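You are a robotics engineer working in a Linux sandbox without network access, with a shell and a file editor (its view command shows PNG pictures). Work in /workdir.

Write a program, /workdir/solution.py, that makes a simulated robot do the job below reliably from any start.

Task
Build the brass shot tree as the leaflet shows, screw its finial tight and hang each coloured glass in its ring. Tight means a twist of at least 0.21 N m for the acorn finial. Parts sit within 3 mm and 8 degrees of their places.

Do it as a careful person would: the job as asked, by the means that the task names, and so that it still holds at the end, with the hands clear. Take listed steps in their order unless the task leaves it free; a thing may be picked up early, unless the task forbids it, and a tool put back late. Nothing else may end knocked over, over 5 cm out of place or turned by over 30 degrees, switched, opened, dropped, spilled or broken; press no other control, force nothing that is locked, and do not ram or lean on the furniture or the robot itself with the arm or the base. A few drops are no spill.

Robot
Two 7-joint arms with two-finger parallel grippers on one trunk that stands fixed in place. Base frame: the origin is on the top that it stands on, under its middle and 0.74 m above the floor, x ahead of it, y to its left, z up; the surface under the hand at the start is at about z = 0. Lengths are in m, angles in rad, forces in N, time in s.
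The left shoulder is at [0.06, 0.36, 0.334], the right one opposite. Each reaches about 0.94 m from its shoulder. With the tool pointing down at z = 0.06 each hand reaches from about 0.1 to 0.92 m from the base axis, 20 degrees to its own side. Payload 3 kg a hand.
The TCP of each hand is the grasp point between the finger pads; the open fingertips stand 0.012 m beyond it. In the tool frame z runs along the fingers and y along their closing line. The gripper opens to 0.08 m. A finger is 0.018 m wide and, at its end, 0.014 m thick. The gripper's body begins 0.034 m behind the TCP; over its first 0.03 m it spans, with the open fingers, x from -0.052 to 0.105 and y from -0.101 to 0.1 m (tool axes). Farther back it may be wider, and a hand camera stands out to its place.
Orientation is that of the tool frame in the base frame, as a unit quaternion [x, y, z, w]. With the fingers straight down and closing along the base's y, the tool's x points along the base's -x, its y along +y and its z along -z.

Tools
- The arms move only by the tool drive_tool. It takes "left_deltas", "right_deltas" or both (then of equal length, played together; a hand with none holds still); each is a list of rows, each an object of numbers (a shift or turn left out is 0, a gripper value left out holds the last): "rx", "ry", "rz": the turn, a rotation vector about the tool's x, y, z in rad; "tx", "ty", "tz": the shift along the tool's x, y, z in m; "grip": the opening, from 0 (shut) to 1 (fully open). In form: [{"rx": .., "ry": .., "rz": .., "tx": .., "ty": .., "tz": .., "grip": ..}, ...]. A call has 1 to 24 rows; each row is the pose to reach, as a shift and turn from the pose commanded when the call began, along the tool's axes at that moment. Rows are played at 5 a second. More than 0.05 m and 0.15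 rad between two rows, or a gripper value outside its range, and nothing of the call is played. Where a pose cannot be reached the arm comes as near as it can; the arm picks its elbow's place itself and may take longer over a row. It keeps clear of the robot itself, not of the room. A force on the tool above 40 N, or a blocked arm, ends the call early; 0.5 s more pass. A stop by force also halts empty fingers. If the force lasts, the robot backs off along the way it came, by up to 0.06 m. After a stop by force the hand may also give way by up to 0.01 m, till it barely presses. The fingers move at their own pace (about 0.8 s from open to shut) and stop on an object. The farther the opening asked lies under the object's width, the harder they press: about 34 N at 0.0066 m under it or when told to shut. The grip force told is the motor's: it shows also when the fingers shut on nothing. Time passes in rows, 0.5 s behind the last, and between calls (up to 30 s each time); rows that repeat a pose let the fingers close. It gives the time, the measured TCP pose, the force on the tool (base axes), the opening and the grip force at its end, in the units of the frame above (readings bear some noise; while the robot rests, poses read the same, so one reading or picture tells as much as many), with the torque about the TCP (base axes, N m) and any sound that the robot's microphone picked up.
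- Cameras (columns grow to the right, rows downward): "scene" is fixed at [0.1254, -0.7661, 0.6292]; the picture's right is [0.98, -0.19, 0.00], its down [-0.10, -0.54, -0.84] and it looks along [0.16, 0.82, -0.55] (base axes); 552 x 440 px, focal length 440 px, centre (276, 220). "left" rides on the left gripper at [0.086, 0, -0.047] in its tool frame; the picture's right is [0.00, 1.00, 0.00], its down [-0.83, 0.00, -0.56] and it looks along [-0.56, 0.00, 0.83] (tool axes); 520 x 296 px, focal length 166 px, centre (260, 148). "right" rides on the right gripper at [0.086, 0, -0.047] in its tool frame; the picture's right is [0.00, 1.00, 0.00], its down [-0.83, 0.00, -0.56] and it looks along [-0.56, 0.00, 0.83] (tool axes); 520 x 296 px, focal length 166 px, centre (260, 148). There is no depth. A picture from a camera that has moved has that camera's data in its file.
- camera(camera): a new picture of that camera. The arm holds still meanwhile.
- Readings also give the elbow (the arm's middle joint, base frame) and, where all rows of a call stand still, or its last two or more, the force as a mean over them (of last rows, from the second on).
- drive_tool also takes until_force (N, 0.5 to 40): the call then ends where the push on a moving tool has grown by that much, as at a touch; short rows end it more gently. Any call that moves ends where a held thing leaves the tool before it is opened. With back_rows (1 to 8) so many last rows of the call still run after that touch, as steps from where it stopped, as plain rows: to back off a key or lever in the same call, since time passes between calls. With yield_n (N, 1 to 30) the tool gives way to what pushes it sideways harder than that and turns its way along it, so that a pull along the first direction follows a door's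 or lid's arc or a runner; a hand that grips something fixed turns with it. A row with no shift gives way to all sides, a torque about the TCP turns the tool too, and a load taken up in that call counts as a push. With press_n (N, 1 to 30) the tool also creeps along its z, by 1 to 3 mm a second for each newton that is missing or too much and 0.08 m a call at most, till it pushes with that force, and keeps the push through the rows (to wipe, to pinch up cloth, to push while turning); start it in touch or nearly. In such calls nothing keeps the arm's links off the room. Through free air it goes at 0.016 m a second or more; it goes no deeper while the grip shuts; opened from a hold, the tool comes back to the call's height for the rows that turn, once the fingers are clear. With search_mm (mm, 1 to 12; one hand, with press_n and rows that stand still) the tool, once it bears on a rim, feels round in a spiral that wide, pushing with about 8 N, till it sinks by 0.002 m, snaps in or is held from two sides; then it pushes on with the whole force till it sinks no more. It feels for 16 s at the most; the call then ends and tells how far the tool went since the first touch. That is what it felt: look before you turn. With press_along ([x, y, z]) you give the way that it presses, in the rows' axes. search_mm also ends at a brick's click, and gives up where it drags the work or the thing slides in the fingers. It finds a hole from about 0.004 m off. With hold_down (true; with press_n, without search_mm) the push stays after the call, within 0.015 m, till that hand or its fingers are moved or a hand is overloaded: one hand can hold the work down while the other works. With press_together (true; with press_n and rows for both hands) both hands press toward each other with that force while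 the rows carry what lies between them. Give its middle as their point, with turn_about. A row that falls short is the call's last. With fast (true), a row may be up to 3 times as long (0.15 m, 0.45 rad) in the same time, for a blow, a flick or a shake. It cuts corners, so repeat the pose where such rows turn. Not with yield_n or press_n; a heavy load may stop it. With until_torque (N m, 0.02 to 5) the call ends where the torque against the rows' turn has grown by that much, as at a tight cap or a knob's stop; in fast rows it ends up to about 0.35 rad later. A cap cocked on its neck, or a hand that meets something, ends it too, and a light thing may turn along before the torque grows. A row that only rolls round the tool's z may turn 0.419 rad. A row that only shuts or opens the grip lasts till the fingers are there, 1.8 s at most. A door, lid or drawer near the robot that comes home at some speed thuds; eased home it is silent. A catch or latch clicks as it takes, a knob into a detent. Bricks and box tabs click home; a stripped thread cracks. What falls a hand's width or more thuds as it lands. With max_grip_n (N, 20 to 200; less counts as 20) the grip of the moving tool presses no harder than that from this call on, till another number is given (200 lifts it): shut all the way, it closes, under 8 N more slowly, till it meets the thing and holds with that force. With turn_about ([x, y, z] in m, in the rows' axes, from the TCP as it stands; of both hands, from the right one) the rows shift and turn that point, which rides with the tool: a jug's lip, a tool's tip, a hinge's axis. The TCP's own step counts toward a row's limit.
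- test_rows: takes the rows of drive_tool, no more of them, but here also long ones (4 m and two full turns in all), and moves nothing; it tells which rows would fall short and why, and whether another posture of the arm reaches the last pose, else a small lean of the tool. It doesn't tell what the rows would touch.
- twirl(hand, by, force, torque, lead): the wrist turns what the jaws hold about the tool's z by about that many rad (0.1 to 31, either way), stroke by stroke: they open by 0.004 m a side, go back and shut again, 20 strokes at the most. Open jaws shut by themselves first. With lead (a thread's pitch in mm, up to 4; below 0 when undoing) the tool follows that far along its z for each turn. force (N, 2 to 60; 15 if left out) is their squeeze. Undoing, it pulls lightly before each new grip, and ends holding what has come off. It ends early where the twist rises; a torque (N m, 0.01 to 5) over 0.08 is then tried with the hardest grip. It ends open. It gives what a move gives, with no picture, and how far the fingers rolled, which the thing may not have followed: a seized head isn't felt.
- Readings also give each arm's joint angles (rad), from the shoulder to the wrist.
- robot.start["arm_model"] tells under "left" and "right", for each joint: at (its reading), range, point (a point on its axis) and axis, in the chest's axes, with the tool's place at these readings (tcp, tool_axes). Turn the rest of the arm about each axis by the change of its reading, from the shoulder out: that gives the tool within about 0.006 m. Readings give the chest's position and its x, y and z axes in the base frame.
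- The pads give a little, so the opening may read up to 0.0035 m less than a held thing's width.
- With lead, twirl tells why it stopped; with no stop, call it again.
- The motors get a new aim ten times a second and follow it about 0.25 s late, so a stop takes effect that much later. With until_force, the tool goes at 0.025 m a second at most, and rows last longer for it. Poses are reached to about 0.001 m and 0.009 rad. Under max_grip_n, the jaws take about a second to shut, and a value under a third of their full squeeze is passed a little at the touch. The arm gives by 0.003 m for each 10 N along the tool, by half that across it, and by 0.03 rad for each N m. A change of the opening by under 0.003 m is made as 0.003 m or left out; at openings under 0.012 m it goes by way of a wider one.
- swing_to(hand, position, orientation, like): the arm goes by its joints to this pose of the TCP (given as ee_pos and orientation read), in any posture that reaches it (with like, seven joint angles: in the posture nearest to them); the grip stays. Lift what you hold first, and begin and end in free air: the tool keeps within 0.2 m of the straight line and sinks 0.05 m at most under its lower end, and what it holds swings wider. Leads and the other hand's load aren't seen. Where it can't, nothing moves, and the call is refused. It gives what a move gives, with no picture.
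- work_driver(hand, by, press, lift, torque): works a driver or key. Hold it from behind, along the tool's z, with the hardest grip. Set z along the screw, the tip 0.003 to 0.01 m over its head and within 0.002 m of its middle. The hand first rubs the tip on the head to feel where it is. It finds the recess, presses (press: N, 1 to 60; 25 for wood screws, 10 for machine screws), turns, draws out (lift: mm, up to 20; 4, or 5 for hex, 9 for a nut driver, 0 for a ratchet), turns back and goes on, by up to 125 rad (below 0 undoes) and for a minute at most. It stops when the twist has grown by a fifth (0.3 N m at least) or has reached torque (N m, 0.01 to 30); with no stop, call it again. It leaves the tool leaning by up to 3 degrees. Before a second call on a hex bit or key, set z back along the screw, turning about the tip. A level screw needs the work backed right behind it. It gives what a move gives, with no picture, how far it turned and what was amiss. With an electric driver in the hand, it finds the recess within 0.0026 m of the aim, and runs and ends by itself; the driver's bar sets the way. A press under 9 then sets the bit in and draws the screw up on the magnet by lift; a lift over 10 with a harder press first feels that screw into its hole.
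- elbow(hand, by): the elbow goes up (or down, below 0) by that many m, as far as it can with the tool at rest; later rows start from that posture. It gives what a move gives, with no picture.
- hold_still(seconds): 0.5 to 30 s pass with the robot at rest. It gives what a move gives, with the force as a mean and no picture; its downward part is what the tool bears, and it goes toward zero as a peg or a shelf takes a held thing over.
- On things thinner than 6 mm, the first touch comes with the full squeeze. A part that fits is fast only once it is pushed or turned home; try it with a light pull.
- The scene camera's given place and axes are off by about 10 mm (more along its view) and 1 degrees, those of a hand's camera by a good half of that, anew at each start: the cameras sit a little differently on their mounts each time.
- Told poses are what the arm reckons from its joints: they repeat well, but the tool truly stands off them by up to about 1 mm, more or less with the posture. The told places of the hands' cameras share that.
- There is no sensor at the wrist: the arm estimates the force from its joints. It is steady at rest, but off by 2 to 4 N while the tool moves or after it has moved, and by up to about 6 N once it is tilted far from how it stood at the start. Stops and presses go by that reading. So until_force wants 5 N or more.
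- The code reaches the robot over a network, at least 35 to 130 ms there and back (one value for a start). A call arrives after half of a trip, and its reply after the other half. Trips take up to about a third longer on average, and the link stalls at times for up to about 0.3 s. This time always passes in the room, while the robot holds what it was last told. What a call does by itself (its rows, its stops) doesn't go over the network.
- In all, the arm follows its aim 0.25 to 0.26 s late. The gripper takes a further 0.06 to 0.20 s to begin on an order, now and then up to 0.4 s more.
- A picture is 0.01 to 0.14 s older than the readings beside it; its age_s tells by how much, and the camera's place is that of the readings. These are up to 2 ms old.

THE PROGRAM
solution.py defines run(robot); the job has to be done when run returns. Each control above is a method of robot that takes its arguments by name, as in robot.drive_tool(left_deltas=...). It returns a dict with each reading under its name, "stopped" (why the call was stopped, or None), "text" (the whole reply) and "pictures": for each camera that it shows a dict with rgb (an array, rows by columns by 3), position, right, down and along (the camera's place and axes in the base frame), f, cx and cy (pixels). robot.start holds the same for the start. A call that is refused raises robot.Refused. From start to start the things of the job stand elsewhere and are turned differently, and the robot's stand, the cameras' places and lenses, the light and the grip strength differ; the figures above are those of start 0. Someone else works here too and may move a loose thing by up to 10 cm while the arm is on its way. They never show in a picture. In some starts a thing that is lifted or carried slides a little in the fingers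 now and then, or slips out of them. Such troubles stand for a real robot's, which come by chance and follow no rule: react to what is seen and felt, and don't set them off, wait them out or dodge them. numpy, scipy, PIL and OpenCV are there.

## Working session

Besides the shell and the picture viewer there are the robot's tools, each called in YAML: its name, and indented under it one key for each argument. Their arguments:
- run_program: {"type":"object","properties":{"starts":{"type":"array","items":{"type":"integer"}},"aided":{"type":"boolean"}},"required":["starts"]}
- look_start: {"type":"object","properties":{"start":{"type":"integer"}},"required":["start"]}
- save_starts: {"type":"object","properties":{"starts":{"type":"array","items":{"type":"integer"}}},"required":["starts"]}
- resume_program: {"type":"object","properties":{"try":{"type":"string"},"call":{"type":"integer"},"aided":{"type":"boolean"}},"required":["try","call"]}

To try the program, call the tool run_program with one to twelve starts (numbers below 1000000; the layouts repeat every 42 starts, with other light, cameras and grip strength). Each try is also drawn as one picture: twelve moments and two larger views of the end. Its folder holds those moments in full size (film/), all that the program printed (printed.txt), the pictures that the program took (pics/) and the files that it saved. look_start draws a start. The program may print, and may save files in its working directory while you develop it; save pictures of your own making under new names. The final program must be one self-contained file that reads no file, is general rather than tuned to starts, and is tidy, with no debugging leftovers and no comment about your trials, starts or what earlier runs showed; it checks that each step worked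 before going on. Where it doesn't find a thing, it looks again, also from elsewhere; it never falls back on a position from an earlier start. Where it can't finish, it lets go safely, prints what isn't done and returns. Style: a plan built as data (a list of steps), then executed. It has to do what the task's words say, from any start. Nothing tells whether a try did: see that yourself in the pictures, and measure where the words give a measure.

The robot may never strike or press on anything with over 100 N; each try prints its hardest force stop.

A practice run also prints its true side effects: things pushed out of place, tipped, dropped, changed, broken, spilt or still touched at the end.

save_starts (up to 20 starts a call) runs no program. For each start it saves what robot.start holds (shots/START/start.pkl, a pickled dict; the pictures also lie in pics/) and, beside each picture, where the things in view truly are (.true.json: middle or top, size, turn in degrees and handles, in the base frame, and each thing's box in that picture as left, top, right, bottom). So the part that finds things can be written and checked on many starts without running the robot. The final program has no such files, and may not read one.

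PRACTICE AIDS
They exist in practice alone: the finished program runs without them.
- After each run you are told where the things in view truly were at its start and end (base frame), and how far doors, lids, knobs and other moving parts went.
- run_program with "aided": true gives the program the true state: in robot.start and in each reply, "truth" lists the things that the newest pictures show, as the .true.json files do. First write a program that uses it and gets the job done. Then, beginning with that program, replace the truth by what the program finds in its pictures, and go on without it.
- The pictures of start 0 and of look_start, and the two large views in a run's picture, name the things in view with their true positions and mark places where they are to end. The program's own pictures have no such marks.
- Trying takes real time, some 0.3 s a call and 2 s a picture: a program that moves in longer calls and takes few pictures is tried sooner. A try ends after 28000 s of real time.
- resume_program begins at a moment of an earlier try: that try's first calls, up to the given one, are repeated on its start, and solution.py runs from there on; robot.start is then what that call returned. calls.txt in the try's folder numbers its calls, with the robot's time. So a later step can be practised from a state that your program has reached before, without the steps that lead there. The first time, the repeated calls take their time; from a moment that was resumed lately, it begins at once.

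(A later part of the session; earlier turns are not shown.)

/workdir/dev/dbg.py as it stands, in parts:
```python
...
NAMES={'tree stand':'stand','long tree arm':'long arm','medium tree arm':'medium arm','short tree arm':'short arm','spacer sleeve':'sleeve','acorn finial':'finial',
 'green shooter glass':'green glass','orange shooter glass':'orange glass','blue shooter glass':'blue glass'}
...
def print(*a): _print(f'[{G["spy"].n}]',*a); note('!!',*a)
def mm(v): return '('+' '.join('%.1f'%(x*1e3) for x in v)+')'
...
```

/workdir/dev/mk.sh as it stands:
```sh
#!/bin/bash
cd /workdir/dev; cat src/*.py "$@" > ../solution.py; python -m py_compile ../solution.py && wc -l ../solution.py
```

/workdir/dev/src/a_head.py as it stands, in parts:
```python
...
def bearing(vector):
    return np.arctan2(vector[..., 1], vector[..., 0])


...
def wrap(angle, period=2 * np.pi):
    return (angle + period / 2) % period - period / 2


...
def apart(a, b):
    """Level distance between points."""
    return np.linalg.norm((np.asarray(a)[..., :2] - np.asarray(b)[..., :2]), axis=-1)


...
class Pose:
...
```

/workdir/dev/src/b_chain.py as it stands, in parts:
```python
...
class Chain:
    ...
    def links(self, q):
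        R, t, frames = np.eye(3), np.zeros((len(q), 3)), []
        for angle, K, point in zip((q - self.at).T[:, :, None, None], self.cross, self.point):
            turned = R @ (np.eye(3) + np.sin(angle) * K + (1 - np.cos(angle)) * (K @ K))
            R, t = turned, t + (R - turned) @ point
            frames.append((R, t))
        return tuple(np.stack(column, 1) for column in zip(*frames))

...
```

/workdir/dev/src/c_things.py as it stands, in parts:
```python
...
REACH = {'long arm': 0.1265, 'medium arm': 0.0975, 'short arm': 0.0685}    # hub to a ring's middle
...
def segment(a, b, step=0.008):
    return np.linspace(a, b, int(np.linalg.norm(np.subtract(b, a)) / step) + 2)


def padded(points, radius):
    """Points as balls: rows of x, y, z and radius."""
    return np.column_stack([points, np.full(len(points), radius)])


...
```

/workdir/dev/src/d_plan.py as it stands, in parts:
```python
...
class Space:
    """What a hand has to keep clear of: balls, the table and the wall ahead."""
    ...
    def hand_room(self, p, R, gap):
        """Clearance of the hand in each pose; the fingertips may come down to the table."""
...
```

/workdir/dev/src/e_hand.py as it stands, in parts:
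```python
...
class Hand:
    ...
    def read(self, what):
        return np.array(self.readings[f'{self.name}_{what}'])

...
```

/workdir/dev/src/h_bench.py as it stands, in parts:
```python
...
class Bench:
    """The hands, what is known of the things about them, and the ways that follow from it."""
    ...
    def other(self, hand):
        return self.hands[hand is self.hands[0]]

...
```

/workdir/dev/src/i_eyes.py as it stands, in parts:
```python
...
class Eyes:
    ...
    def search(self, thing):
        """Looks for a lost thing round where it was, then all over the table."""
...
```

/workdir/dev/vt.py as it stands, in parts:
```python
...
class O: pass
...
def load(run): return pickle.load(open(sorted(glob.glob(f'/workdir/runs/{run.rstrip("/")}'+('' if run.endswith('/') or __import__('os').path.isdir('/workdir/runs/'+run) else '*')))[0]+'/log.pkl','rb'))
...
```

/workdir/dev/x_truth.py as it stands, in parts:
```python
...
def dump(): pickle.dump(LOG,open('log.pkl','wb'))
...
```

```bash
cd /workdir/dev; ./mk.sh dbg.py; cat > /tmp/pr.py <<'E'
exec(open('/workdir/dev/vt.py').read())
import re
out,start=pickle.load(open('/workdir/runs/037_start22/probe.pkl','rb'))
r=O(); r.start=start; b=Bench(r); H={h.name:h for h in b.hands}
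print(out[0][5],out[-1][5])
def housing(chain,q):
    R,t=chain.links(np.array(q)[None]); ax=R[0,0]@chain.axis[1]; return ax
rows=[]
for name,tag,poses,text,q,qo in out:
    m=re.search(r'\(row (\d+): ([^;]*); short by ([\d.]+) m and ([\d.]+)',text)
    if not m: rows.append((name,tag,None,text[:30])); continue
    k=int(m[1])-1; rows.append((name,tag,(k,m[2],float(m[3]),Pose(*poses[k]),Pose(*poses[max(k-1,0)]),q,qo),''))
from collections import Counter
print(Counter((r[1][0],r[2] and r[2][1]) for r in rows))
pickle.dump([(n,t,x and (x[0],x[1],x[2],(x[3].p,x[3].R),x[5],x[6])) for n,t,x,_ in rows],open('/tmp/rows.pkl','wb'))
small=b.trunk[b.trunk[:,3]<0.1]
ROOMY=0.2
for tagname in ('other','trunk','side','own'):
  print(tagname)
  for name,tag,x,tx in rows:
    if tag[0]!=tagname or name!='left' or tag[2]==24: continue
    if not x: print('  ',tag[1:],'free'); continue
    k,why,short,P,Pb,q,qo=x; ch=b.other(H[name]).chain; ax=housing(ch,qo)
    hs=padded(segment(ch.shoulder-0.075*ax,ch.shoulder+0.075*ax,0.015),0.056)
    f=lambda B:Space(B,9).hand_room(P.p[None]+[0,0,1],P.R[None],0.08)[0]*1e3
    up=lambda B:B+[0,0,1,0]
    pole=small[abs(small[:,1])<0.1]; feet=small[abs(small[:,1])>0.1]
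    print('  ',tag[1:],k,why.replace('the arm would meet the ',''),short,mm(P.p[:2]),'pole %.0f feet %.0f hous %.0f'%(f(up(pole)),f(up(feet)),f(up(hs))))
E
python /tmp/pr.py
```

```text
1973 ../solution.py
[-0.681 -0.433 -0.353  2.3   -0.152  1.253 -0.258] [-0.679 -0.435 -0.351  2.302 -0.154  1.257 -0.255]
Counter({('other', 'the arm would meet the other arm'): 75, ('trunk', "the arm would meet the robot's body"): 64, ('side', "the arm would meet the robot's body"): 35, ('side', 'the arm would meet the other arm'): 24, ('other', "the arm would meet the robot's body"): 16, ('own', "the arm would meet the robot's body"): 11, ('own', 'joint 4 at its end (1 is at the shoulder)'): 9, ('own', 'joint 3, 4 at its end (1 is at the shoulder)'): 3, ('other', 'joint 1 at its end (1 is at the shoulder)'): 3, ('side', None): 2, ('side', 'joint 7 at its end (1 is at the shoulder)'): 2, ('other', 'joint 1, 2 at its end (1 is at the shoulder)'): 2, ('side', 'joint 1, 2 at its end (1 is at the shoulder)'): 1, ('own', 'joint 4, 7 at its end (1 is at the shoulder)'): 1})
other
   (0, 0, 0.05) 14 other arm 0.01 (175.6 -233.4) pole 200 feet 1 hous 63
   (0, 0, 0.15) 12 other arm 0.004 (189.1 -218.6) pole 200 feet 31 hous -1
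   (0, 0, 0.26) 11 other arm 0.004 (195.8 -211.2) pole 200 feet 56 hous -0
   (0, -36, 0.05) 17 robot's body 0.01 (155.4 -255.5) pole 200 feet 11 hous 200
   (0, -36, 0.15) 16 other arm 0.005 (162.1 -248.2) pole 200 feet 29 hous 10
   (0, -36, 0.26) 13 other arm 0.011 (182.3 -226.0) pole 200 feet 62 hous 9
   (45, 0, 0.05) 10 robot's body 0.004 (202.6 -203.8) pole 131 feet 19 hous 90
   (45, 0, 0.15) 12 other arm 0.005 (189.1 -218.6) pole 200 feet 12 hous -2
   (45, 0, 0.26) 6 other arm 0.008 (229.5 -174.3) pole 200 feet 82 hous 14
   (45, -36, 0.05) 17 robot's body 0.012 (155.4 -255.5) pole 200 feet 9 hous 200
   (45, -36, 0.15) 20 robot's body 0.01 (135.1 -277.7) pole 200 feet -21 hous -5
   (45, -36, 0.26) 12 other arm 0.01 (189.1 -218.6) pole 200 feet 99 hous 6
   (90, 0, 0.05) 0 joint 1 at its end (1 is at the shoulder) 0.096 (270.0 -130.0) pole 200 feet 125 hous 129
   (90, 0, 0.15) 12 other arm 0.005 (189.1 -218.6) pole 200 feet 11 hous -21
   (90, 0, 0.26) 9 other arm 0.004 (209.3 -196.5) pole 200 feet 81 hous -7
   (90, -36, 0.05) 7 joint 1, 2 at its end (1 is at the shoulder) 0.004 (222.8 -181.7) pole 80 feet 101 hous 200
   (90, -36, 0.15) 9 joint 1, 2 at its end (1 is at the shoulder) 0.012 (209.3 -196.5) pole 141 feet 95 hous 65
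   (90, -36, 0.26) 9 joint 1 at its end (1 is at the shoulder) 0.008 (209.3 -196.5) pole 200 feet 105 hous 43
   (135, 0, 0.05) 11 robot's body 0.005 (195.8 -211.2) pole 183 feet 12 hous 84
   (135, 0, 0.15) 12 other arm 0.005 (189.1 -218.6) pole 200 feet 15 hous -6
   (135, 0, 0.26) 7 other arm 0.008 (222.8 -181.7) pole 200 feet 72 hous 7
   (135, -36, 0.05) 12 robot's body 0.011 (189.1 -218.6) pole 105 feet 3 hous 200
   (135, -36, 0.15) 16 other arm 0.013 (162.1 -248.2) pole 200 feet -23 hous -23
   (135, -36, 0.26) 8 other arm 0.013 (216.1 -189.1) pole 200 feet 64 hous -2
   (180, 0, 0.05) 14 other arm 0.01 (175.6 -233.4) pole 200 feet 1 hous 63
   (180, 0, 0.15) 12 other arm 0.005 (189.1 -218.6) pole 200 feet 31 hous -1
   (180, 0, 0.26) 10 other arm 0.005 (202.6 -203.8) pole 200 feet 65 hous 6
   (180, -36, 0.05) 9 robot's body 0.011 (209.3 -196.5) pole 109 feet -1 hous 200
   (180, -36, 0.15) 7 other arm 0.004 (222.8 -181.7) pole 131 feet 28 hous 22
   (180, -36, 0.26) 4 other arm 0.01 (243.0 -159.5) pole 200 feet 83 hous -1
   (225, 0, 0.05) 14 other arm 0.011 (175.6 -233.4) pole 200 feet 33 hous 69
   (225, 0, 0.15) 12 other arm 0.005 (189.1 -218.6) pole 200 feet 66 hous 17
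   (225, 0, 0.26) 12 other arm 0.013 (189.1 -218.6) pole 200 feet 76 hous 8
   (225, -36, 0.05) 4 other arm 0.009 (243.0 -159.5) pole 106 feet 63 hous 200
   (225, -36, 0.15) 0 other arm 0.023 (270.0 -130.0) pole 130 feet 103 hous 68
   (225, -36, 0.26) 3 other arm 0.009 (249.8 -152.2) pole 200 feet 116 hous 24
   (270, 0, 0.05) 14 other arm 0.01 (175.6 -233.4) pole 200 feet 10 hous 63
   (270, 0, 0.15) 12 other arm 0.004 (189.1 -218.6) pole 200 feet 39 hous -1
   (270, 0, 0.26) 11 other arm 0.011 (195.8 -211.2) pole 200 feet 64 hous 2
   (270, -36, 0.05) 5 other arm 0.007 (236.3 -166.9) pole 200 feet 38 hous 200
   (270, -36, 0.15) 2 other arm 0.01 (256.5 -144.8) pole 200 feet 79 hous 70
   (270, -36, 0.26) 5 other arm 0.009 (236.3 -166.9) pole 200 feet 76 hous -11
   (315, 0, 0.05) 11 robot's body 0.008 (195.8 -211.2) pole 130 feet 12 hous 84
   (315, 0, 0.15) 12 other arm 0.005 (189.1 -218.6) pole 200 feet 15 hous 9
   (315, 0, 0.26) 6 other arm 0.005 (229.5 -174.3) pole 200 feet 82 hous 17
   (315, -36, 0.05) 11 other arm 0.01 (195.8 -211.2) pole 200 feet 12 hous 200
   (315, -36, 0.15) 12 other arm 0.008 (189.1 -218.6) pole 200 feet 15 hous 25
   (315, -36, 0.26) 8 other arm 0.006 (216.1 -189.1) pole 200 feet 60 hous -3
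trunk
   (0, 0, 0.045) 12 robot's body 0.004 (120.9 -15.1) pole -14 feet 200 hous 200
   (0, 0, 0.2) 16 robot's body 0.01 (81.2 -10.2) pole -14 feet 200 hous 200
   (0, -36, 0.045) 19 robot's body 0.007 (51.5 -6.4) pole -19 feet 200 hous 200
   (0, -36, 0.2) 23 robot's body 0.013 (11.8 -1.5) pole -19 feet 200 hous 200
   (45, 0, 0.045) 13 robot's body 0.011 (111.0 -13.9) pole -17 feet 200 hous 200
   (45, 0, 0.2) 16 robot's body 0.007 (81.2 -10.2) pole -2 feet 200 hous 200
   (45, -36, 0.045) 15 robot's body 0.01 (91.2 -11.4) pole -15 feet 200 hous 200
   (45, -36, 0.2) 22 robot's body 0.006 (21.7 -2.7) pole -9 feet 200 hous 200
   (90, 0, 0.045) 11 robot's body 0.004 (130.8 -16.4) pole -17 feet 200 hous 200
   (90, 0, 0.2) 16 robot's body 0.007 (81.2 -10.2) pole -15 feet 200 hous 200
   (90, -36, 0.045) 11 robot's body 0.004 (130.8 -16.4) pole -22 feet 200 hous 200
   (90, -36, 0.2) 14 robot's body 0.006 (101.1 -12.6) pole 5 feet 200 hous 200
   (135, 0, 0.045) 17 robot's body 0.008 (71.3 -8.9) pole -17 feet 200 hous 200
   (135, 0, 0.2) 22 robot's body 0.004 (21.7 -2.7) pole -16 feet 200 hous 200
   (135, -36, 0.045) 11 robot's body 0.01 (130.8 -16.4) pole -17 feet 200 hous 200
   (135, -36, 0.2) 14 robot's body 0.007 (101.1 -12.6) pole -10 feet 200 hous 200
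   (180, 0, 0.045) 16 robot's body 0.005 (81.2 -10.2) pole -17 feet 200 hous 200
   (180, 0, 0.2) 21 robot's body 0.009 (31.6 -4.0) pole -10 feet 200 hous 200
   (180, -36, 0.045) 8 robot's body 0.013 (160.6 -20.1) pole -16 feet 200 hous 200
   (180, -36, 0.2) 11 robot's body 0.01 (130.8 -16.4) pole 20 feet 200 hous 200
   (225, 0, 0.045) 15 robot's body 0.004 (91.2 -11.4) pole -17 feet 200 hous 200
   (225, 0, 0.2) 23 robot's body 0.012 (11.8 -1.5) pole -24 feet 200 hous 200
   (225, -36, 0.045) 10 robot's body 0.008 (140.8 -17.6) pole -20 feet 200 hous 200
   (225, -36, 0.2) 9 robot's body 0.004 (150.7 -18.8) pole 27 feet 200 hous 200
   (270, 0, 0.045) 12 robot's body 0.013 (120.9 -15.1) pole -22 feet 200 hous 200
   (270, 0, 0.2) 16 robot's body 0.009 (81.2 -10.2) pole -15 feet 200 hous 200
   (270, -36, 0.045) 13 robot's body 0.007 (111.0 -13.9) pole -17 feet 200 hous 200
   (270, -36, 0.2) 18 robot's body 0.01 (61.4 -7.7) pole -12 feet 200 hous 200
   (315, 0, 0.045) 17 robot's body 0.009 (71.3 -8.9) pole -17 feet 200 hous 200
   (315, 0, 0.2) 23 robot's body 0.009 (11.8 -1.5) pole -24 feet 200 hous 200
   (315, -36, 0.045) 16 robot's body 0.006 (81.2 -10.2) pole -9 feet 200 hous 200
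   (315, -36, 0.2) 23 robot's body 0.006 (11.8 -1.5) pole -13 feet 200 hous 200
side
   (0, 0, 0.05) 15 robot's body 0.009 (50.0 -140.0) pole -0 feet 31 hous 108
   (0, 0, 0.26) 4 other arm 0.004 (160.0 -140.0) pole 157 feet 74 hous 5
   (0, -36, 0.05) free
   (0, -36, 0.26) 9 other arm 0.006 (110.0 -140.0) pole 131 feet 65 hous 3
   (45, 0, 0.05) 11 robot's body 0.005 (90.0 -140.0) pole 13 feet 51 hous 96
   (45, 0, 0.26) 1 joint 7 at its end (1 is at the shoulder) 0.01 (190.0 -140.0) pole 200 feet 86 hous 20
   (45, -36, 0.05) 16 robot's body 0.004 (40.0 -140.0) pole -18 feet 69 hous 200
   (45, -36, 0.26) 22 robot's body 0.011 (-20.0 -140.0) pole -8 feet 200 hous 50
   (90, 0, 0.05) 12 robot's body 0.01 (80.0 -140.0) pole 55 feet 28 hous 106
   (90, 0, 0.26) 4 other arm 0.011 (160.0 -140.0) pole 147 feet 78 hous 9
   (90, -36, 0.05) 8 joint 1, 2 at its end (1 is at the shoulder) 0.011 (120.0 -140.0) pole 20 feet 103 hous 200
   (90, -36, 0.26) 22 robot's body 0.009 (-20.0 -140.0) pole -18 feet 200 hous 95
   (135, 0, 0.05) 16 robot's body 0.01 (40.0 -140.0) pole 28 feet 41 hous 104
   (135, 0, 0.26) 3 other arm 0.006 (170.0 -140.0) pole 200 feet 75 hous 10
   (135, -36, 0.05) 9 robot's body 0.009 (110.0 -140.0) pole 17 feet 66 hous 200
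   (135, -36, 0.26) 13 robot's body 0.007 (70.0 -140.0) pole 33 feet 200 hous 54
   (180, 0, 0.05) 16 robot's body 0.01 (40.0 -140.0) pole -4 feet 31 hous 101
   (180, 0, 0.26) 4 other arm 0.01 (160.0 -140.0) pole 166 feet 74 hous 5
   (180, -36, 0.05) 7 robot's body 0.004 (130.0 -140.0) pole 3 feet 28 hous 200
   (180, -36, 0.26) 0 other arm 0.011 (200.0 -140.0) pole 165 feet 73 hous 2
   (225, 0, 0.05) 16 robot's body 0.01 (40.0 -140.0) pole 6 feet 42 hous 109
   (225, 0, 0.26) 13 other arm 0.004 (70.0 -140.0) pole 53 feet 80 hous 10
   (225, -36, 0.05) 0 other arm 0.091 (200.0 -140.0) pole 61 feet 47 hous 200
   (225, -36, 0.26) 0 other arm 0.014 (200.0 -140.0) pole 173 feet 95 hous 1
   (270, 0, 0.05) 16 robot's body 0.009 (40.0 -140.0) pole 4 feet 82 hous 109
   (270, 0, 0.26) 15 robot's body 0.006 (50.0 -140.0) pole 61 feet 103 hous 58
   (270, -36, 0.05) 3 other arm 0.004 (170.0 -140.0) pole 105 feet 35 hous 200
   (270, -36, 0.26) 1 other arm 0.009 (190.0 -140.0) pole 200 feet 81 hous 1
   (315, 0, 0.05) 16 robot's body 0.009 (40.0 -140.0) pole 16 feet 48 hous 109
   (315, 0, 0.26) 15 robot's body 0.005 (50.0 -140.0) pole 39 feet 80 hous 58
   (315, -36, 0.05) 10 robot's body 0.011 (100.0 -140.0) pole 79 feet 5 hous 200
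   (315, -36, 0.26) 1 other arm 0.009 (190.0 -140.0) pole 200 feet 76 hous 13
own
   (0, 0, 0.05) 17 joint 3, 4 at its end (1 is at the shoulder) 0.01 (218.6 254.3) pole 200 feet 15 hous 200
   (0, -36, 0.05) 21 joint 4 at its end (1 is at the shoulder) 0.01 (185.3 276.5) pole 200 feet 20 hous 200
   (45, 0, 0.05) 16 joint 3, 4 at its end (1 is at the shoulder) 0.01 (226.9 248.8) pole 200 feet 8 hous 200
   (45, -36, 0.05) 17 joint 4 at its end (1 is at the shoulder) 0.004 (218.6 254.3) pole 200 feet 6 hous 200
   (90, 0, 0.05) 7 robot's body 0.01 (301.8 198.8) pole 200 feet 103 hous 200
   (90, -36, 0.05) 11 robot's body 0.008 (268.5 221.0) pole 200 feet 31 hous 200
   (135, 0, 0.05) 14 robot's body 0.012 (243.5 237.7) pole 200 feet 80 hous 200
   (135, -36, 0.05) 6 robot's body 0.013 (310.1 193.3) pole 200 feet 85 hous 200
   (180, 0, 0.05) 14 robot's body 0.01 (243.5 237.7) pole 200 feet 67 hous 200
   (180, -36, 0.05) 12 joint 4 at its end (1 is at the shoulder) 0.01 (260.2 226.6) pole 200 feet 26 hous 200
   (225, 0, 0.05) 14 robot's body 0.004 (243.5 237.7) pole 200 feet 28 hous 200
   (225, -36, 0.05) 14 robot's body 0.005 (243.5 237.7) pole 176 feet 27 hous 200
   (270, 0, 0.05) 16 joint 3, 4 at its end (1 is at the shoulder) 0.01 (226.9 248.8) pole 200 feet 16 hous 200
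   (270, -36, 0.05) 21 robot's body 0.009 (185.3 276.5) pole 200 feet 2 hous 200
   (315, 0, 0.05) 15 joint 4 at its end (1 is at the shoulder) 0.01 (235.2 243.2) pole 200 feet 17 hous 200
   (315, -36, 0.05) 21 joint 4 at its end (1 is at the shoulder) 0.004 (185.3 276.5) pole 200 feet 16 hous 200
```

```bash
cd /workdir/dev; cat > /tmp/y.py <<'E'
exec(open('/workdir/dev/vt.py').read())
import os
for run in sys.argv[1:]:
    if not os.path.exists(f'/workdir/runs/{run}/log.pkl'): continue
    D=load(run); print(run); last=None; sy=None; A={}
    for i,l in enumerate(D['log']):
        T={NAMES.get(t['name']):t for t in l['truth'] or []}
        if 'stand' in T: sy=T['stand']['yaw']; sp=T['stand']['centre']
        for k in REACH:
            if k in T and sy is not None and apart(np.array(T[k]['centre']),np.array(sp))<0.004 and T[k]['centre'][2]<0.198 and not (l['held'] is not None and l['things'][l['held']][0]==k): A[k]=(round(float(wrap(T[k]['yaw']-sy,60))),T[k]['tilt'])
        s=(sy,tuple(A.values()))
        if s!=last: print('  ',i,l['step'],'stand',sy,list(A.values()), 'est err %.1f'%wrap(np.degrees(bearing(l['things'][0][1][1][:,0]))-sy,60) if l['things'] and sy is not None else '')
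        last=s
E
python /tmp/y.py 033_start0 034_start3 034_start31 034_start17 035_start1 035_start10 035_start22 035_start38 035_start5
```

```text
033_start0
   0 find the parts stand -88.0 [] 
   18 thread the long arm stand -88.0 [(0, 0)] est err -0.3
   28 thread the medium arm stand -88.0 [(0, 0), (0, 0)] est err -0.3
   38 thread the short arm stand -88.0 [(0, 0), (0, 0), (0, 0)] est err -0.3
034_start3
   0 find the parts stand -84.0 [] 
   27 thread the long arm stand -84.0 [(0, 0)] est err -0.5
   37 thread the medium arm stand -84.0 [(0, 0), (0, 0)] est err -0.5
   47 thread the short arm stand -84.0 [(0, 0), (0, 0), (0, 0)] est err -0.5
   54 tighten the finial stand -86.0 [(0, 0), (0, 0), (0, 0)] est err 1.5
034_start31
   0 find the parts stand -93.0 [] 
   26 thread the long arm stand -93.0 [(-2, 0)] est err -1.4
   36 thread the medium arm stand -93.0 [(-2, 0), (2, 0)] est err -1.4
   46 thread the short arm stand -93.0 [(-2, 0), (2, 0), (-2, 0)] est err -1.4
   59 tighten the finial stand -94.0 [(-1, 0), (2, 0), (-2, 0)] est err -0.4
034_start17
   0 find the parts stand -88.0 [] 
   8 find the parts stand -89.0 [] est err 27.9
   39 thread the long arm stand -89.0 [(1, 0)] est err -1.2
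   49 thread the medium arm stand -89.0 [(1, 0), (1, 0)] est err -1.2
   59 thread the short arm stand -89.0 [(1, 0), (1, 0), (-1, 0)] est err -1.2
035_start1
   0 find the parts stand 165.0 [] 
   18 thread the long arm stand 165.0 [(0, 0)] est err 1.2
   28 thread the medium arm stand 165.0 [(0, 0), (0, 0)] est err 1.2
   38 thread the short arm stand 165.0 [(0, 0), (0, 0), (2, 0)] est err 1.2
035_start10
   0 find the parts stand -73.0 [] 
   18 thread the long arm stand -73.0 [(-1, 0)] est err 3.3
   36 thread the medium arm stand -73.0 [(-1, 0), (0, 0)] est err 3.3
   50 thread the short arm stand -73.0 [(-1, 0), (0, 0), (2, 0)] est err 3.3
035_start22
   0 find the parts stand -95.0 [] 
   25 thread the long arm stand -95.0 [(8, 0)] est err -1.5
   38 thread the medium arm stand -95.0 [(8, 0), (-1, 0)] est err -1.5
035_start38
   0 find the parts stand 107.0 [] 
   18 thread the long arm stand 107.0 [(-1, 0)] est err 0.4
   28 thread the medium arm stand 107.0 [(-1, 0), (-3, 0)] est err 0.4
   38 thread the short arm stand 107.0 [(-1, 0), (-3, 0), (1, 0)] est err 0.4
   60 tighten the finial stand 107.0 [(-2, 0), (-3, 0), (1, 0)] est err 0.4
   62 tighten the finial stand 106.0 [(-1, 0), (-3, 0), (0, 0)] est err 1.4
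   64 tighten the finial stand 106.0 [(-2, 0), (-3, 0), (0, 0)] est err 1.4
035_start5
   0 find the parts stand 89.0 [] 
```

```bash
cd /workdir/runs; grep -A1 "twirl" 035_start38/log.txt | cut -c1-420 | grep -v "^--" | head -36; echo; grep -h -A1 "twirl" 035_start10/log.txt 035_start13/log.txt 035_start1/log.txt| cut -c1-420 | grep -v "^--"; grep -n "!!" 035_start1/log.txt | cut -c1-120 | head -30
```

```text
    [294] twirl r [0.3496, 0.1152, 0.2219] F[-1.3, -1.1, 1.8] g0.0426 t552.7  fingers rolled: 18.151 strokes: 7
        T [0.05, -0.29, 0.09] 0.0
    [295] twirl r [0.3497, 0.1148, 0.2187] F[-1.4, 0.8, -1.0] g0.0429 t615.5  fingers rolled: 15.708 strokes: 6
        T [-0.11, -0.23, 0.04] 0.2
    [296] twirl r [0.3496, 0.115, 0.2175] F[-0.7, -1.3, 0.4] g0.0422 t658.2  fingers rolled: 4.102 strokes: 5 stopped: the twist at the wrist rose to the torque asked for
        T [0.1, -0.18, 0.08] 0.0
    [297] twirl r [0.3498, 0.115, 0.2169] F[-1.7, 0.8, 1.0] g0.0422 t676.4  fingers rolled: 3.002 strokes: 3
        T [-0.12, -0.28, -0.02] 0.0
    [309] twirl r [0.3503, 0.1142, 0.2184] F[-1.3, -1.2, 0.9] g0.0422 t748.2  fingers rolled: 11.886 strokes: 7
        T [0.12, -0.2, 0.01] 0.0
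    [310] twirl r [0.3503, 0.1142, 0.2188] F[-0.8, -2.2, 0.1] g0.0426 t819.0  fingers rolled: 15.533 strokes: 6
        T [0.26, -0.25, 0.06] 0.0
    [311] twirl r [0.3498, 0.1142, 0.2184] F[0.7, 1.0, -0.3] g0.0429 t866.0  fingers rolled: 4.992 strokes: 5 stopped: the twist at the wrist rose to the torque asked for
        T [-0.02, -0.01, 0.04] 0.1
    [312] twirl r [0.3501, 0.115, 0.2182] F[-2.4, -0.1, 0.3] g0.0422 t893.6  fingers rolled: 3.002 strokes: 4
        T [0.02, -0.33, 0.08] 0.0
    [324] twirl r [0.3504, 0.1143, 0.2188] F[-1.3, -1.3, -1.1] g0.0426 t965.4  fingers rolled: 15.01 strokes: 6
        T [0.14, -0.27, 0.12] 0.0
    [325] twirl r [0.3501, 0.1147, 0.2183] F[0.5, -0.6, 0.5] g0.0432 t1025.3  fingers rolled: 5.568 strokes: 7 stopped: the twist at the wrist rose to the torque asked for
        T [0.12, -0.07, 0.04] 0.0
    [326] twirl r [0.3498, 0.1146, 0.2183] F[-0.1, -0.3, -0.3] g0.0429 t1050.2  fingers rolled: 1.396 strokes: 4 stopped: the twist at the wrist rose to the torque asked for
        T [-0.04, -0.12, 0.07] 0.0

    [438] twirl l [0.3536, -0.0146, 0.2222] F[1.7, 0.2, -0.6] g0.0419 t811.7  fingers rolled: 18.326 strokes: 7
        T [0.0, 0.16, -0.13] 0.0
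    [439] twirl l [0.3533, -0.0143, 0.2189] F[1.5, 1.9, -0.3] g0.0419 t872.1  fingers rolled: 15.708 strokes: 6
        T [-0.34, 0.38, 0.02] 0.0
    [440] twirl l [0.3532, -0.0151, 0.2166] F[1.4, 1.5, 0.1] g0.0419 t944.9  fingers rolled: 10.821 strokes: 8 stopped: the twist at the wrist rose to the torque asked for
        T [-0.2, 0.24, -0.07] 0.1
    [441] twirl l [0.3531, -0.0151, 0.2164] F[4.0, 1.8, 0.4] g0.0419 t957.4  fingers rolled: 0.017 strokes: 2 stopped: the twist at the wrist rose to the torque asked for
        T [-0.34, 0.58, -0.04] 0.1
    [384] twirl r [0.3568, 0.0614, 0.2202] F[-1.0, 0.9, 0.1] g0.0421 t709.5  fingers rolled: 17.977 strokes: 7
        T [-0.03, -0.13, -0.18] 0.0
    [385] twirl r [0.3567, 0.0615, 0.2167] F[-0.3, 1.1, -0.1] g0.0417 t770.8  fingers rolled: 15.708 strokes: 6
        T [0.06, -0.11, -0.02] 0.1
    [387] twirl r [0.357, 0.0613, 0.2183] F[0.3, 1.2, -0.3] g0.0425 t806.4  fingers rolled: 4.084 strokes: 4 stopped: the twist at the wrist rose to the torque asked for
        T [-0.02, -0.15, -0.17] 0.1
    [388] twirl r [0.3568, 0.0614, 0.2185] F[-0.2, 1.9, -1.3] g0.0421 t820.5  fingers rolled: 0.401 strokes: 2 stopped: the twist at the wrist rose to the torque asked for
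        T [-0.15, -0.18, -0.1] 0.0
    [280] twirl l [0.392, 0.0428, 0.224] F[-1.0, 0.1, 1.8] g0.0418 t513.0  fingers rolled: 18.5 strokes: 7
        T [0.02, -0.03, -0.03] 0.0
    [281] twirl l [0.3918, 0.0428, 0.2203] F[-0.4, 0.4, 0.7] g0.0418 t574.1  fingers rolled: 15.533 strokes: 6
        T [-0.02, 0.14, -0.03] 0.0
    [282] twirl l [0.3918, 0.0426, 0.2191] F[0.1, 0.5, 1.9] g0.0418 t610.8  fingers rolled: 5.69 strokes: 4 stopped: the twist at the wrist rose to the torque asked for
        T [-0.06, 0.16, -0.03] 0.0
    [283] twirl l [0.3922, 0.0425, 0.2189] F[0.4, 0.8, 1.1] g0.0418 t622.9  fingers rolled: 0.017 strokes: 2 stopped: the twist at the wrist rose to the torque asked for
        T [0.04, 0.16, -0.14] 0.1
276:!! set_on the finial: the short arm is not where it was
299:!! set_on the finial: the short arm is not where it was
328:!! set_on the finial: it stopped at a height of 0.2143
344:!! set_on the finial: it stopped at a height of 0.2172
433:!! hang the green glass: the hand met something on its way to the green glass
443:!! pick_out green glass True like 0.77 from (166.9 -292.8 29.0) to (167.4 -294.0 29.0) upright ERR (-0.6 -1.0 -0.0) 
456:!! hang the green glass: the hand met something on its way to the green glass
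466:!! pick_out green glass True like 0.73 from (167.2 -292.5 29.0) to (167.3 -293.9 29.0) upright ERR (-0.7 -0.9 0.0) t
479:!! hang the green glass: the hand met something on its way to the green glass
489:!! pick_out green glass True like 0.74 from (167.1 -292.7 29.0) to (167.6 -294.1 29.0) upright ERR (-0.4 -1.1 -0.0) 
502:!! hang the green glass: the hand met something on its way to the green glass
512:!! pick_out green glass True like 0.72 from (167.1 -292.6 29.0) to (167.8 -293.6 29.0) upright ERR (-0.2 -0.6 -0.0) 
525:!! hang the green glass: the left arm fell short
540:!! hang the green glass: the hand met something on its way to the green glass
549:!! pick_out green glass True like 0.70 from (167.6 -293.0 29.0) to (167.9 -294.2 29.0) upright ERR (-0.1 -1.2 -0.0) 
559:!! hang the green glass: the hand met something on its way to the green glass
560:!! Stopped: could not hang the green glass. Not done: hang the green glass, hang the orange glass, hang the orange g
```

```bash
cd /workdir/dev; sed -n 262,346p ../runs/035_start1/log.txt | grep -v swing | cut -c1-170; cat /tmp/w.py
```

```text
  confirm finial True like 0.57 shift (0.2 -0.2 0.0) ERR (0.8 -0.1 0.7) tilt 102/101
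    [192] drive l [0.2294, -0.0592, 0.0172] F[0.9, -0.3, 0.0] g0.0456 t337.8 
    [193] drive l [0.2282, -0.0596, 0.0163] F[1.0, 0.1, 0.2] g0.0456 t338.7 
    [194] drive l [0.2282, -0.0595, 0.0163] F[0.9, 0.2, 0.3] g0.0267 t339.9 
    [195] drive l [0.2287, -0.0592, 0.0366] F[0.3, -0.3, -1.6] g0.0267 t340.9 
    [196] drive l [0.2287, -0.0605, 0.086] F[0.3, -1.0, -1.9] g0.0267 t342.0 
    [197] drive l [0.2277, -0.0592, 0.3506] F[1.0, -0.6, -1.9] g0.0267 t344.2 
    [200] pic 41 left
  sight short arm sup 0.00/0 shift (0.0 0.0 0.0) ERR (-0.1 -1.4 0.4) yaw -0.3 tilt 1/0
  grip finial True sup 0.56/61 slide (-1.2 -0.3 0.6) [ 0.  -0.1  0.1] ERR (-0.8 0.4 0.6) tilt 0/1
    [201] drive l [0.3929, 0.0424, 0.2348] F[-3.7, 2.3, 3.2] g0.0267 t349.5 
    [202] pic 42 left
!! set_on the finial: the short arm is not where it was
    [203] drive l [0.3927, 0.0426, 0.3513] F[-3.8, 1.4, 2.4] g0.0267 t351.0 
    [208] drive r [0.2625, 0.012, 0.3498] F[0.8, 1.1, 0.4] g0.0799 t362.4 
    [209] pic 43 right
    [211] pic 44 right
    [213] pic 45 right
    [215] pic 46 right
    [220] pic 47 left
  sight short arm sup 0.00/0 shift (0.0 0.0 0.0) ERR (-0.2 -2.2 0.4) yaw -0.3 tilt 1/0
  grip finial True sup 0.65/61 slide (-1.1 -0.1 0.8) [ 0.  -0.5 -0.2] ERR (-0.6 0.3 1.9) tilt 1/1
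    [221] drive l [0.3944, 0.0421, 0.2349] F[-2.7, 2.1, 3.9] g0.0267 t380.7 
    [222] pic 48 left
!! set_on the finial: the short arm is not where it was
    [223] drive l [0.3941, 0.0419, 0.3499] F[-2.6, 1.5, 3.0] g0.0267 t382.2 
    [228] pic 49 right
    [230] pic 50 right
    [232] pic 51 right
    [234] pic 52 right
    [239] pic 53 left
  sight short arm sup 0.00/0 shift (0.0 0.0 0.0) ERR (-0.5 -1.7 0.4) yaw -0.3 tilt 1/0
  grip finial True sup 0.58/58 slide (0.6 -0.3 -0.6) [ 0.  -0.   0.6] ERR (-0.7 0.1 0.9) tilt 1/0
    [240] drive l [0.3936, 0.0426, 0.2345] F[-3.7, 1.2, 3.8] g0.0267 t412.4 
    [241] pic 54 left
  sight short arm sup 0.35/258 shift (0.3 1.5 -0.1) ERR (-0.4 -0.0 0.2) yaw -3.0 tilt 1/0
  grip finial True sup 0.64/41 slide (1.7 0.6 -0.6) [-0.1  1.2 -0.8] ERR (0.2 -0.0 -0.6) tilt 1/1
    [242] drive l [0.3933, 0.0436, 0.2363] F[-2.9, 1.8, 3.4] g0.0267 t413.5 
    [243] drive l [0.3922, 0.0429, 0.2372] F[-2.6, 1.2, 3.7] g0.0267 t414.3 
    [244] drive l [0.393, 0.0427, 0.2268] F[-2.4, 2.1, 4.7] g0.0267 t415.4 6.0
    [245] drive l [0.3941, 0.0441, 0.2254] F[-6.7, 5.0, 1.4] g0.027 t416.6 6.0 stopped in row 2 (left hand): the force on the tool changed by as much as was asked; the co
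    [246] drive l [0.3936, 0.0438, 0.2258] F[-2.8, 1.9, 4.0] g0.0267 t417.8 7.0 stopped in row 2 (left hand): the force on the tool changed by as much as was asked; the c
!! set_on the finial: it stopped at a height of 0.2143
    [247] drive l [0.3933, 0.0437, 0.2367] F[-3.3, 1.3, 3.4] g0.0267 t418.7 
    [248] drive l [0.3928, 0.0429, 0.2363] F[-3.3, 0.7, 3.4] g0.0267 t419.5 
    [249] pic 55 left
  sight short arm sup 0.60/253 shift (-1.1 -0.2 1.3) ERR (-1.4 -0.3 1.5) yaw -0.5 tilt 1/0
  grip finial True sup 0.60/39 slide (0.0 -0.1 0.6) [0.  1.7 0.3] ERR (-0.3 0.9 -0.8) tilt 2/1
    [250] drive l [0.3975, 0.0399, 0.2368] F[-2.6, 1.9, 4.2] g0.0267 t420.6 
    [251] pic 56 left
  sight short arm sup 0.65/251 shift (-0.2 0.5 0.4) ERR (-1.6 0.2 1.9) yaw -0.4 tilt 1/0
  grip finial True sup 0.33/48 slide (-1.4 -0.3 0.3) [ 0.1 -3.2 -0.2] ERR (0.5 0.4 1.2) tilt 3/0
    [252] drive l [0.3972, 0.0395, 0.2353] F[-3.7, 2.5, 4.5] g0.0267 t421.8 
    [253] drive l [0.3961, 0.0392, 0.235] F[-3.0, 1.9, 3.3] g0.0267 t422.6 
    [254] drive l [0.3975, 0.0399, 0.2275] F[-3.4, 1.5, 5.5] g0.0267 t424.1 6.0 stopped in row 3 (left hand): the force on the tool changed by as much as was asked; the c
    [255] drive l [0.397, 0.0396, 0.2274] F[-3.2, 1.5, 8.5] g0.0267 t424.8 7.0
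    [256] drive l [0.397, 0.0398, 0.2274] F[-3.0, 2.0, 5.7] g0.0267 t425.9 6.0 stopped in row 3 (left hand): the force on the tool changed by as much as was asked; the co
    [257] drive l [0.3971, 0.0399, 0.2274] F[-3.1, 1.8, 5.2] g0.0267 t427.1 7.0 stopped in row 3 (left hand): the force on the tool changed by as much as was asked; the c
!! set_on the finial: it stopped at a height of 0.2172
    [258] drive l [0.3967, 0.0399, 0.2347] F[-3.2, 2.0, 2.8] g0.0267 t427.9 
    [259] drive l [0.3968, 0.0399, 0.2356] F[-3.3, 2.4, 3.4] g0.0267 t428.6 
exec(open('/workdir/dev/vt.py').read())
ims=[]
for run,i,kind in eval(sys.argv[1]):
    D=load(run); v=view_of(D['log'][i]); t=next(t for t in v.things if t.kind==kind); o=[x for x in v.things if x is not t and not x.lost]
    g=fit(t,[v],o,ON_TREE); print(run,i,'sup',support(t,[v],o),support(g,[v],o),'like',likeness(g,[v],o),'insight',in_sight(t,v,o),true_err(t),true_err(g))
    ims.append(overlay(v,[t],2,all_things=o))
save('a.png',grid(ims,2))
```

```bash
cd /workdir/dev; python /tmp/w.py "[('035_start1',42,'short arm'),('035_start1',54,'short arm'),('035_start1',41,'short arm'),('035_start1',55,'short arm')]"
```

```text
035_start1 42 sup (np.float64(0.16369400320540134), 265) (np.float64(0.3043646053374924), 267) like 0.3043646053374924 insight 0.6760204081632653 ERR (-0.1 -1.4 0.4) yaw -0.3 tilt 1/0 ERR (-1.2 -1.7 0.9) yaw 0.3 tilt 1/0
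035_start1 54 sup (np.float64(0.14490200295845046), 257) (np.float64(0.3606490173436289), 255) like 0.3606490173436289 insight 0.6556122448979592 ERR (-0.5 -1.7 0.4) yaw -0.3 tilt 1/0 ERR (-1.5 -1.8 1.6) yaw 0.4 tilt 2/0
035_start1 41 sup (np.float64(0.0), 0) (np.float64(0.0), 0) like None insight 0.0 ERR (-0.1 -1.4 0.4) yaw -0.3 tilt 1/0 ERR (-0.1 -1.4 0.4) yaw -0.3 tilt 1/0
035_start1 55 sup (np.float64(0.3313829071616194), 251) (np.float64(0.37371752508269157), 250) like 0.37371752508269157 insight 0.6403061224489796 ERR (-0.4 -0.0 0.2) yaw -3.0 tilt 1/0 ERR (-0.5 0.3 -0.1) yaw -3.0 tilt 0/0
```

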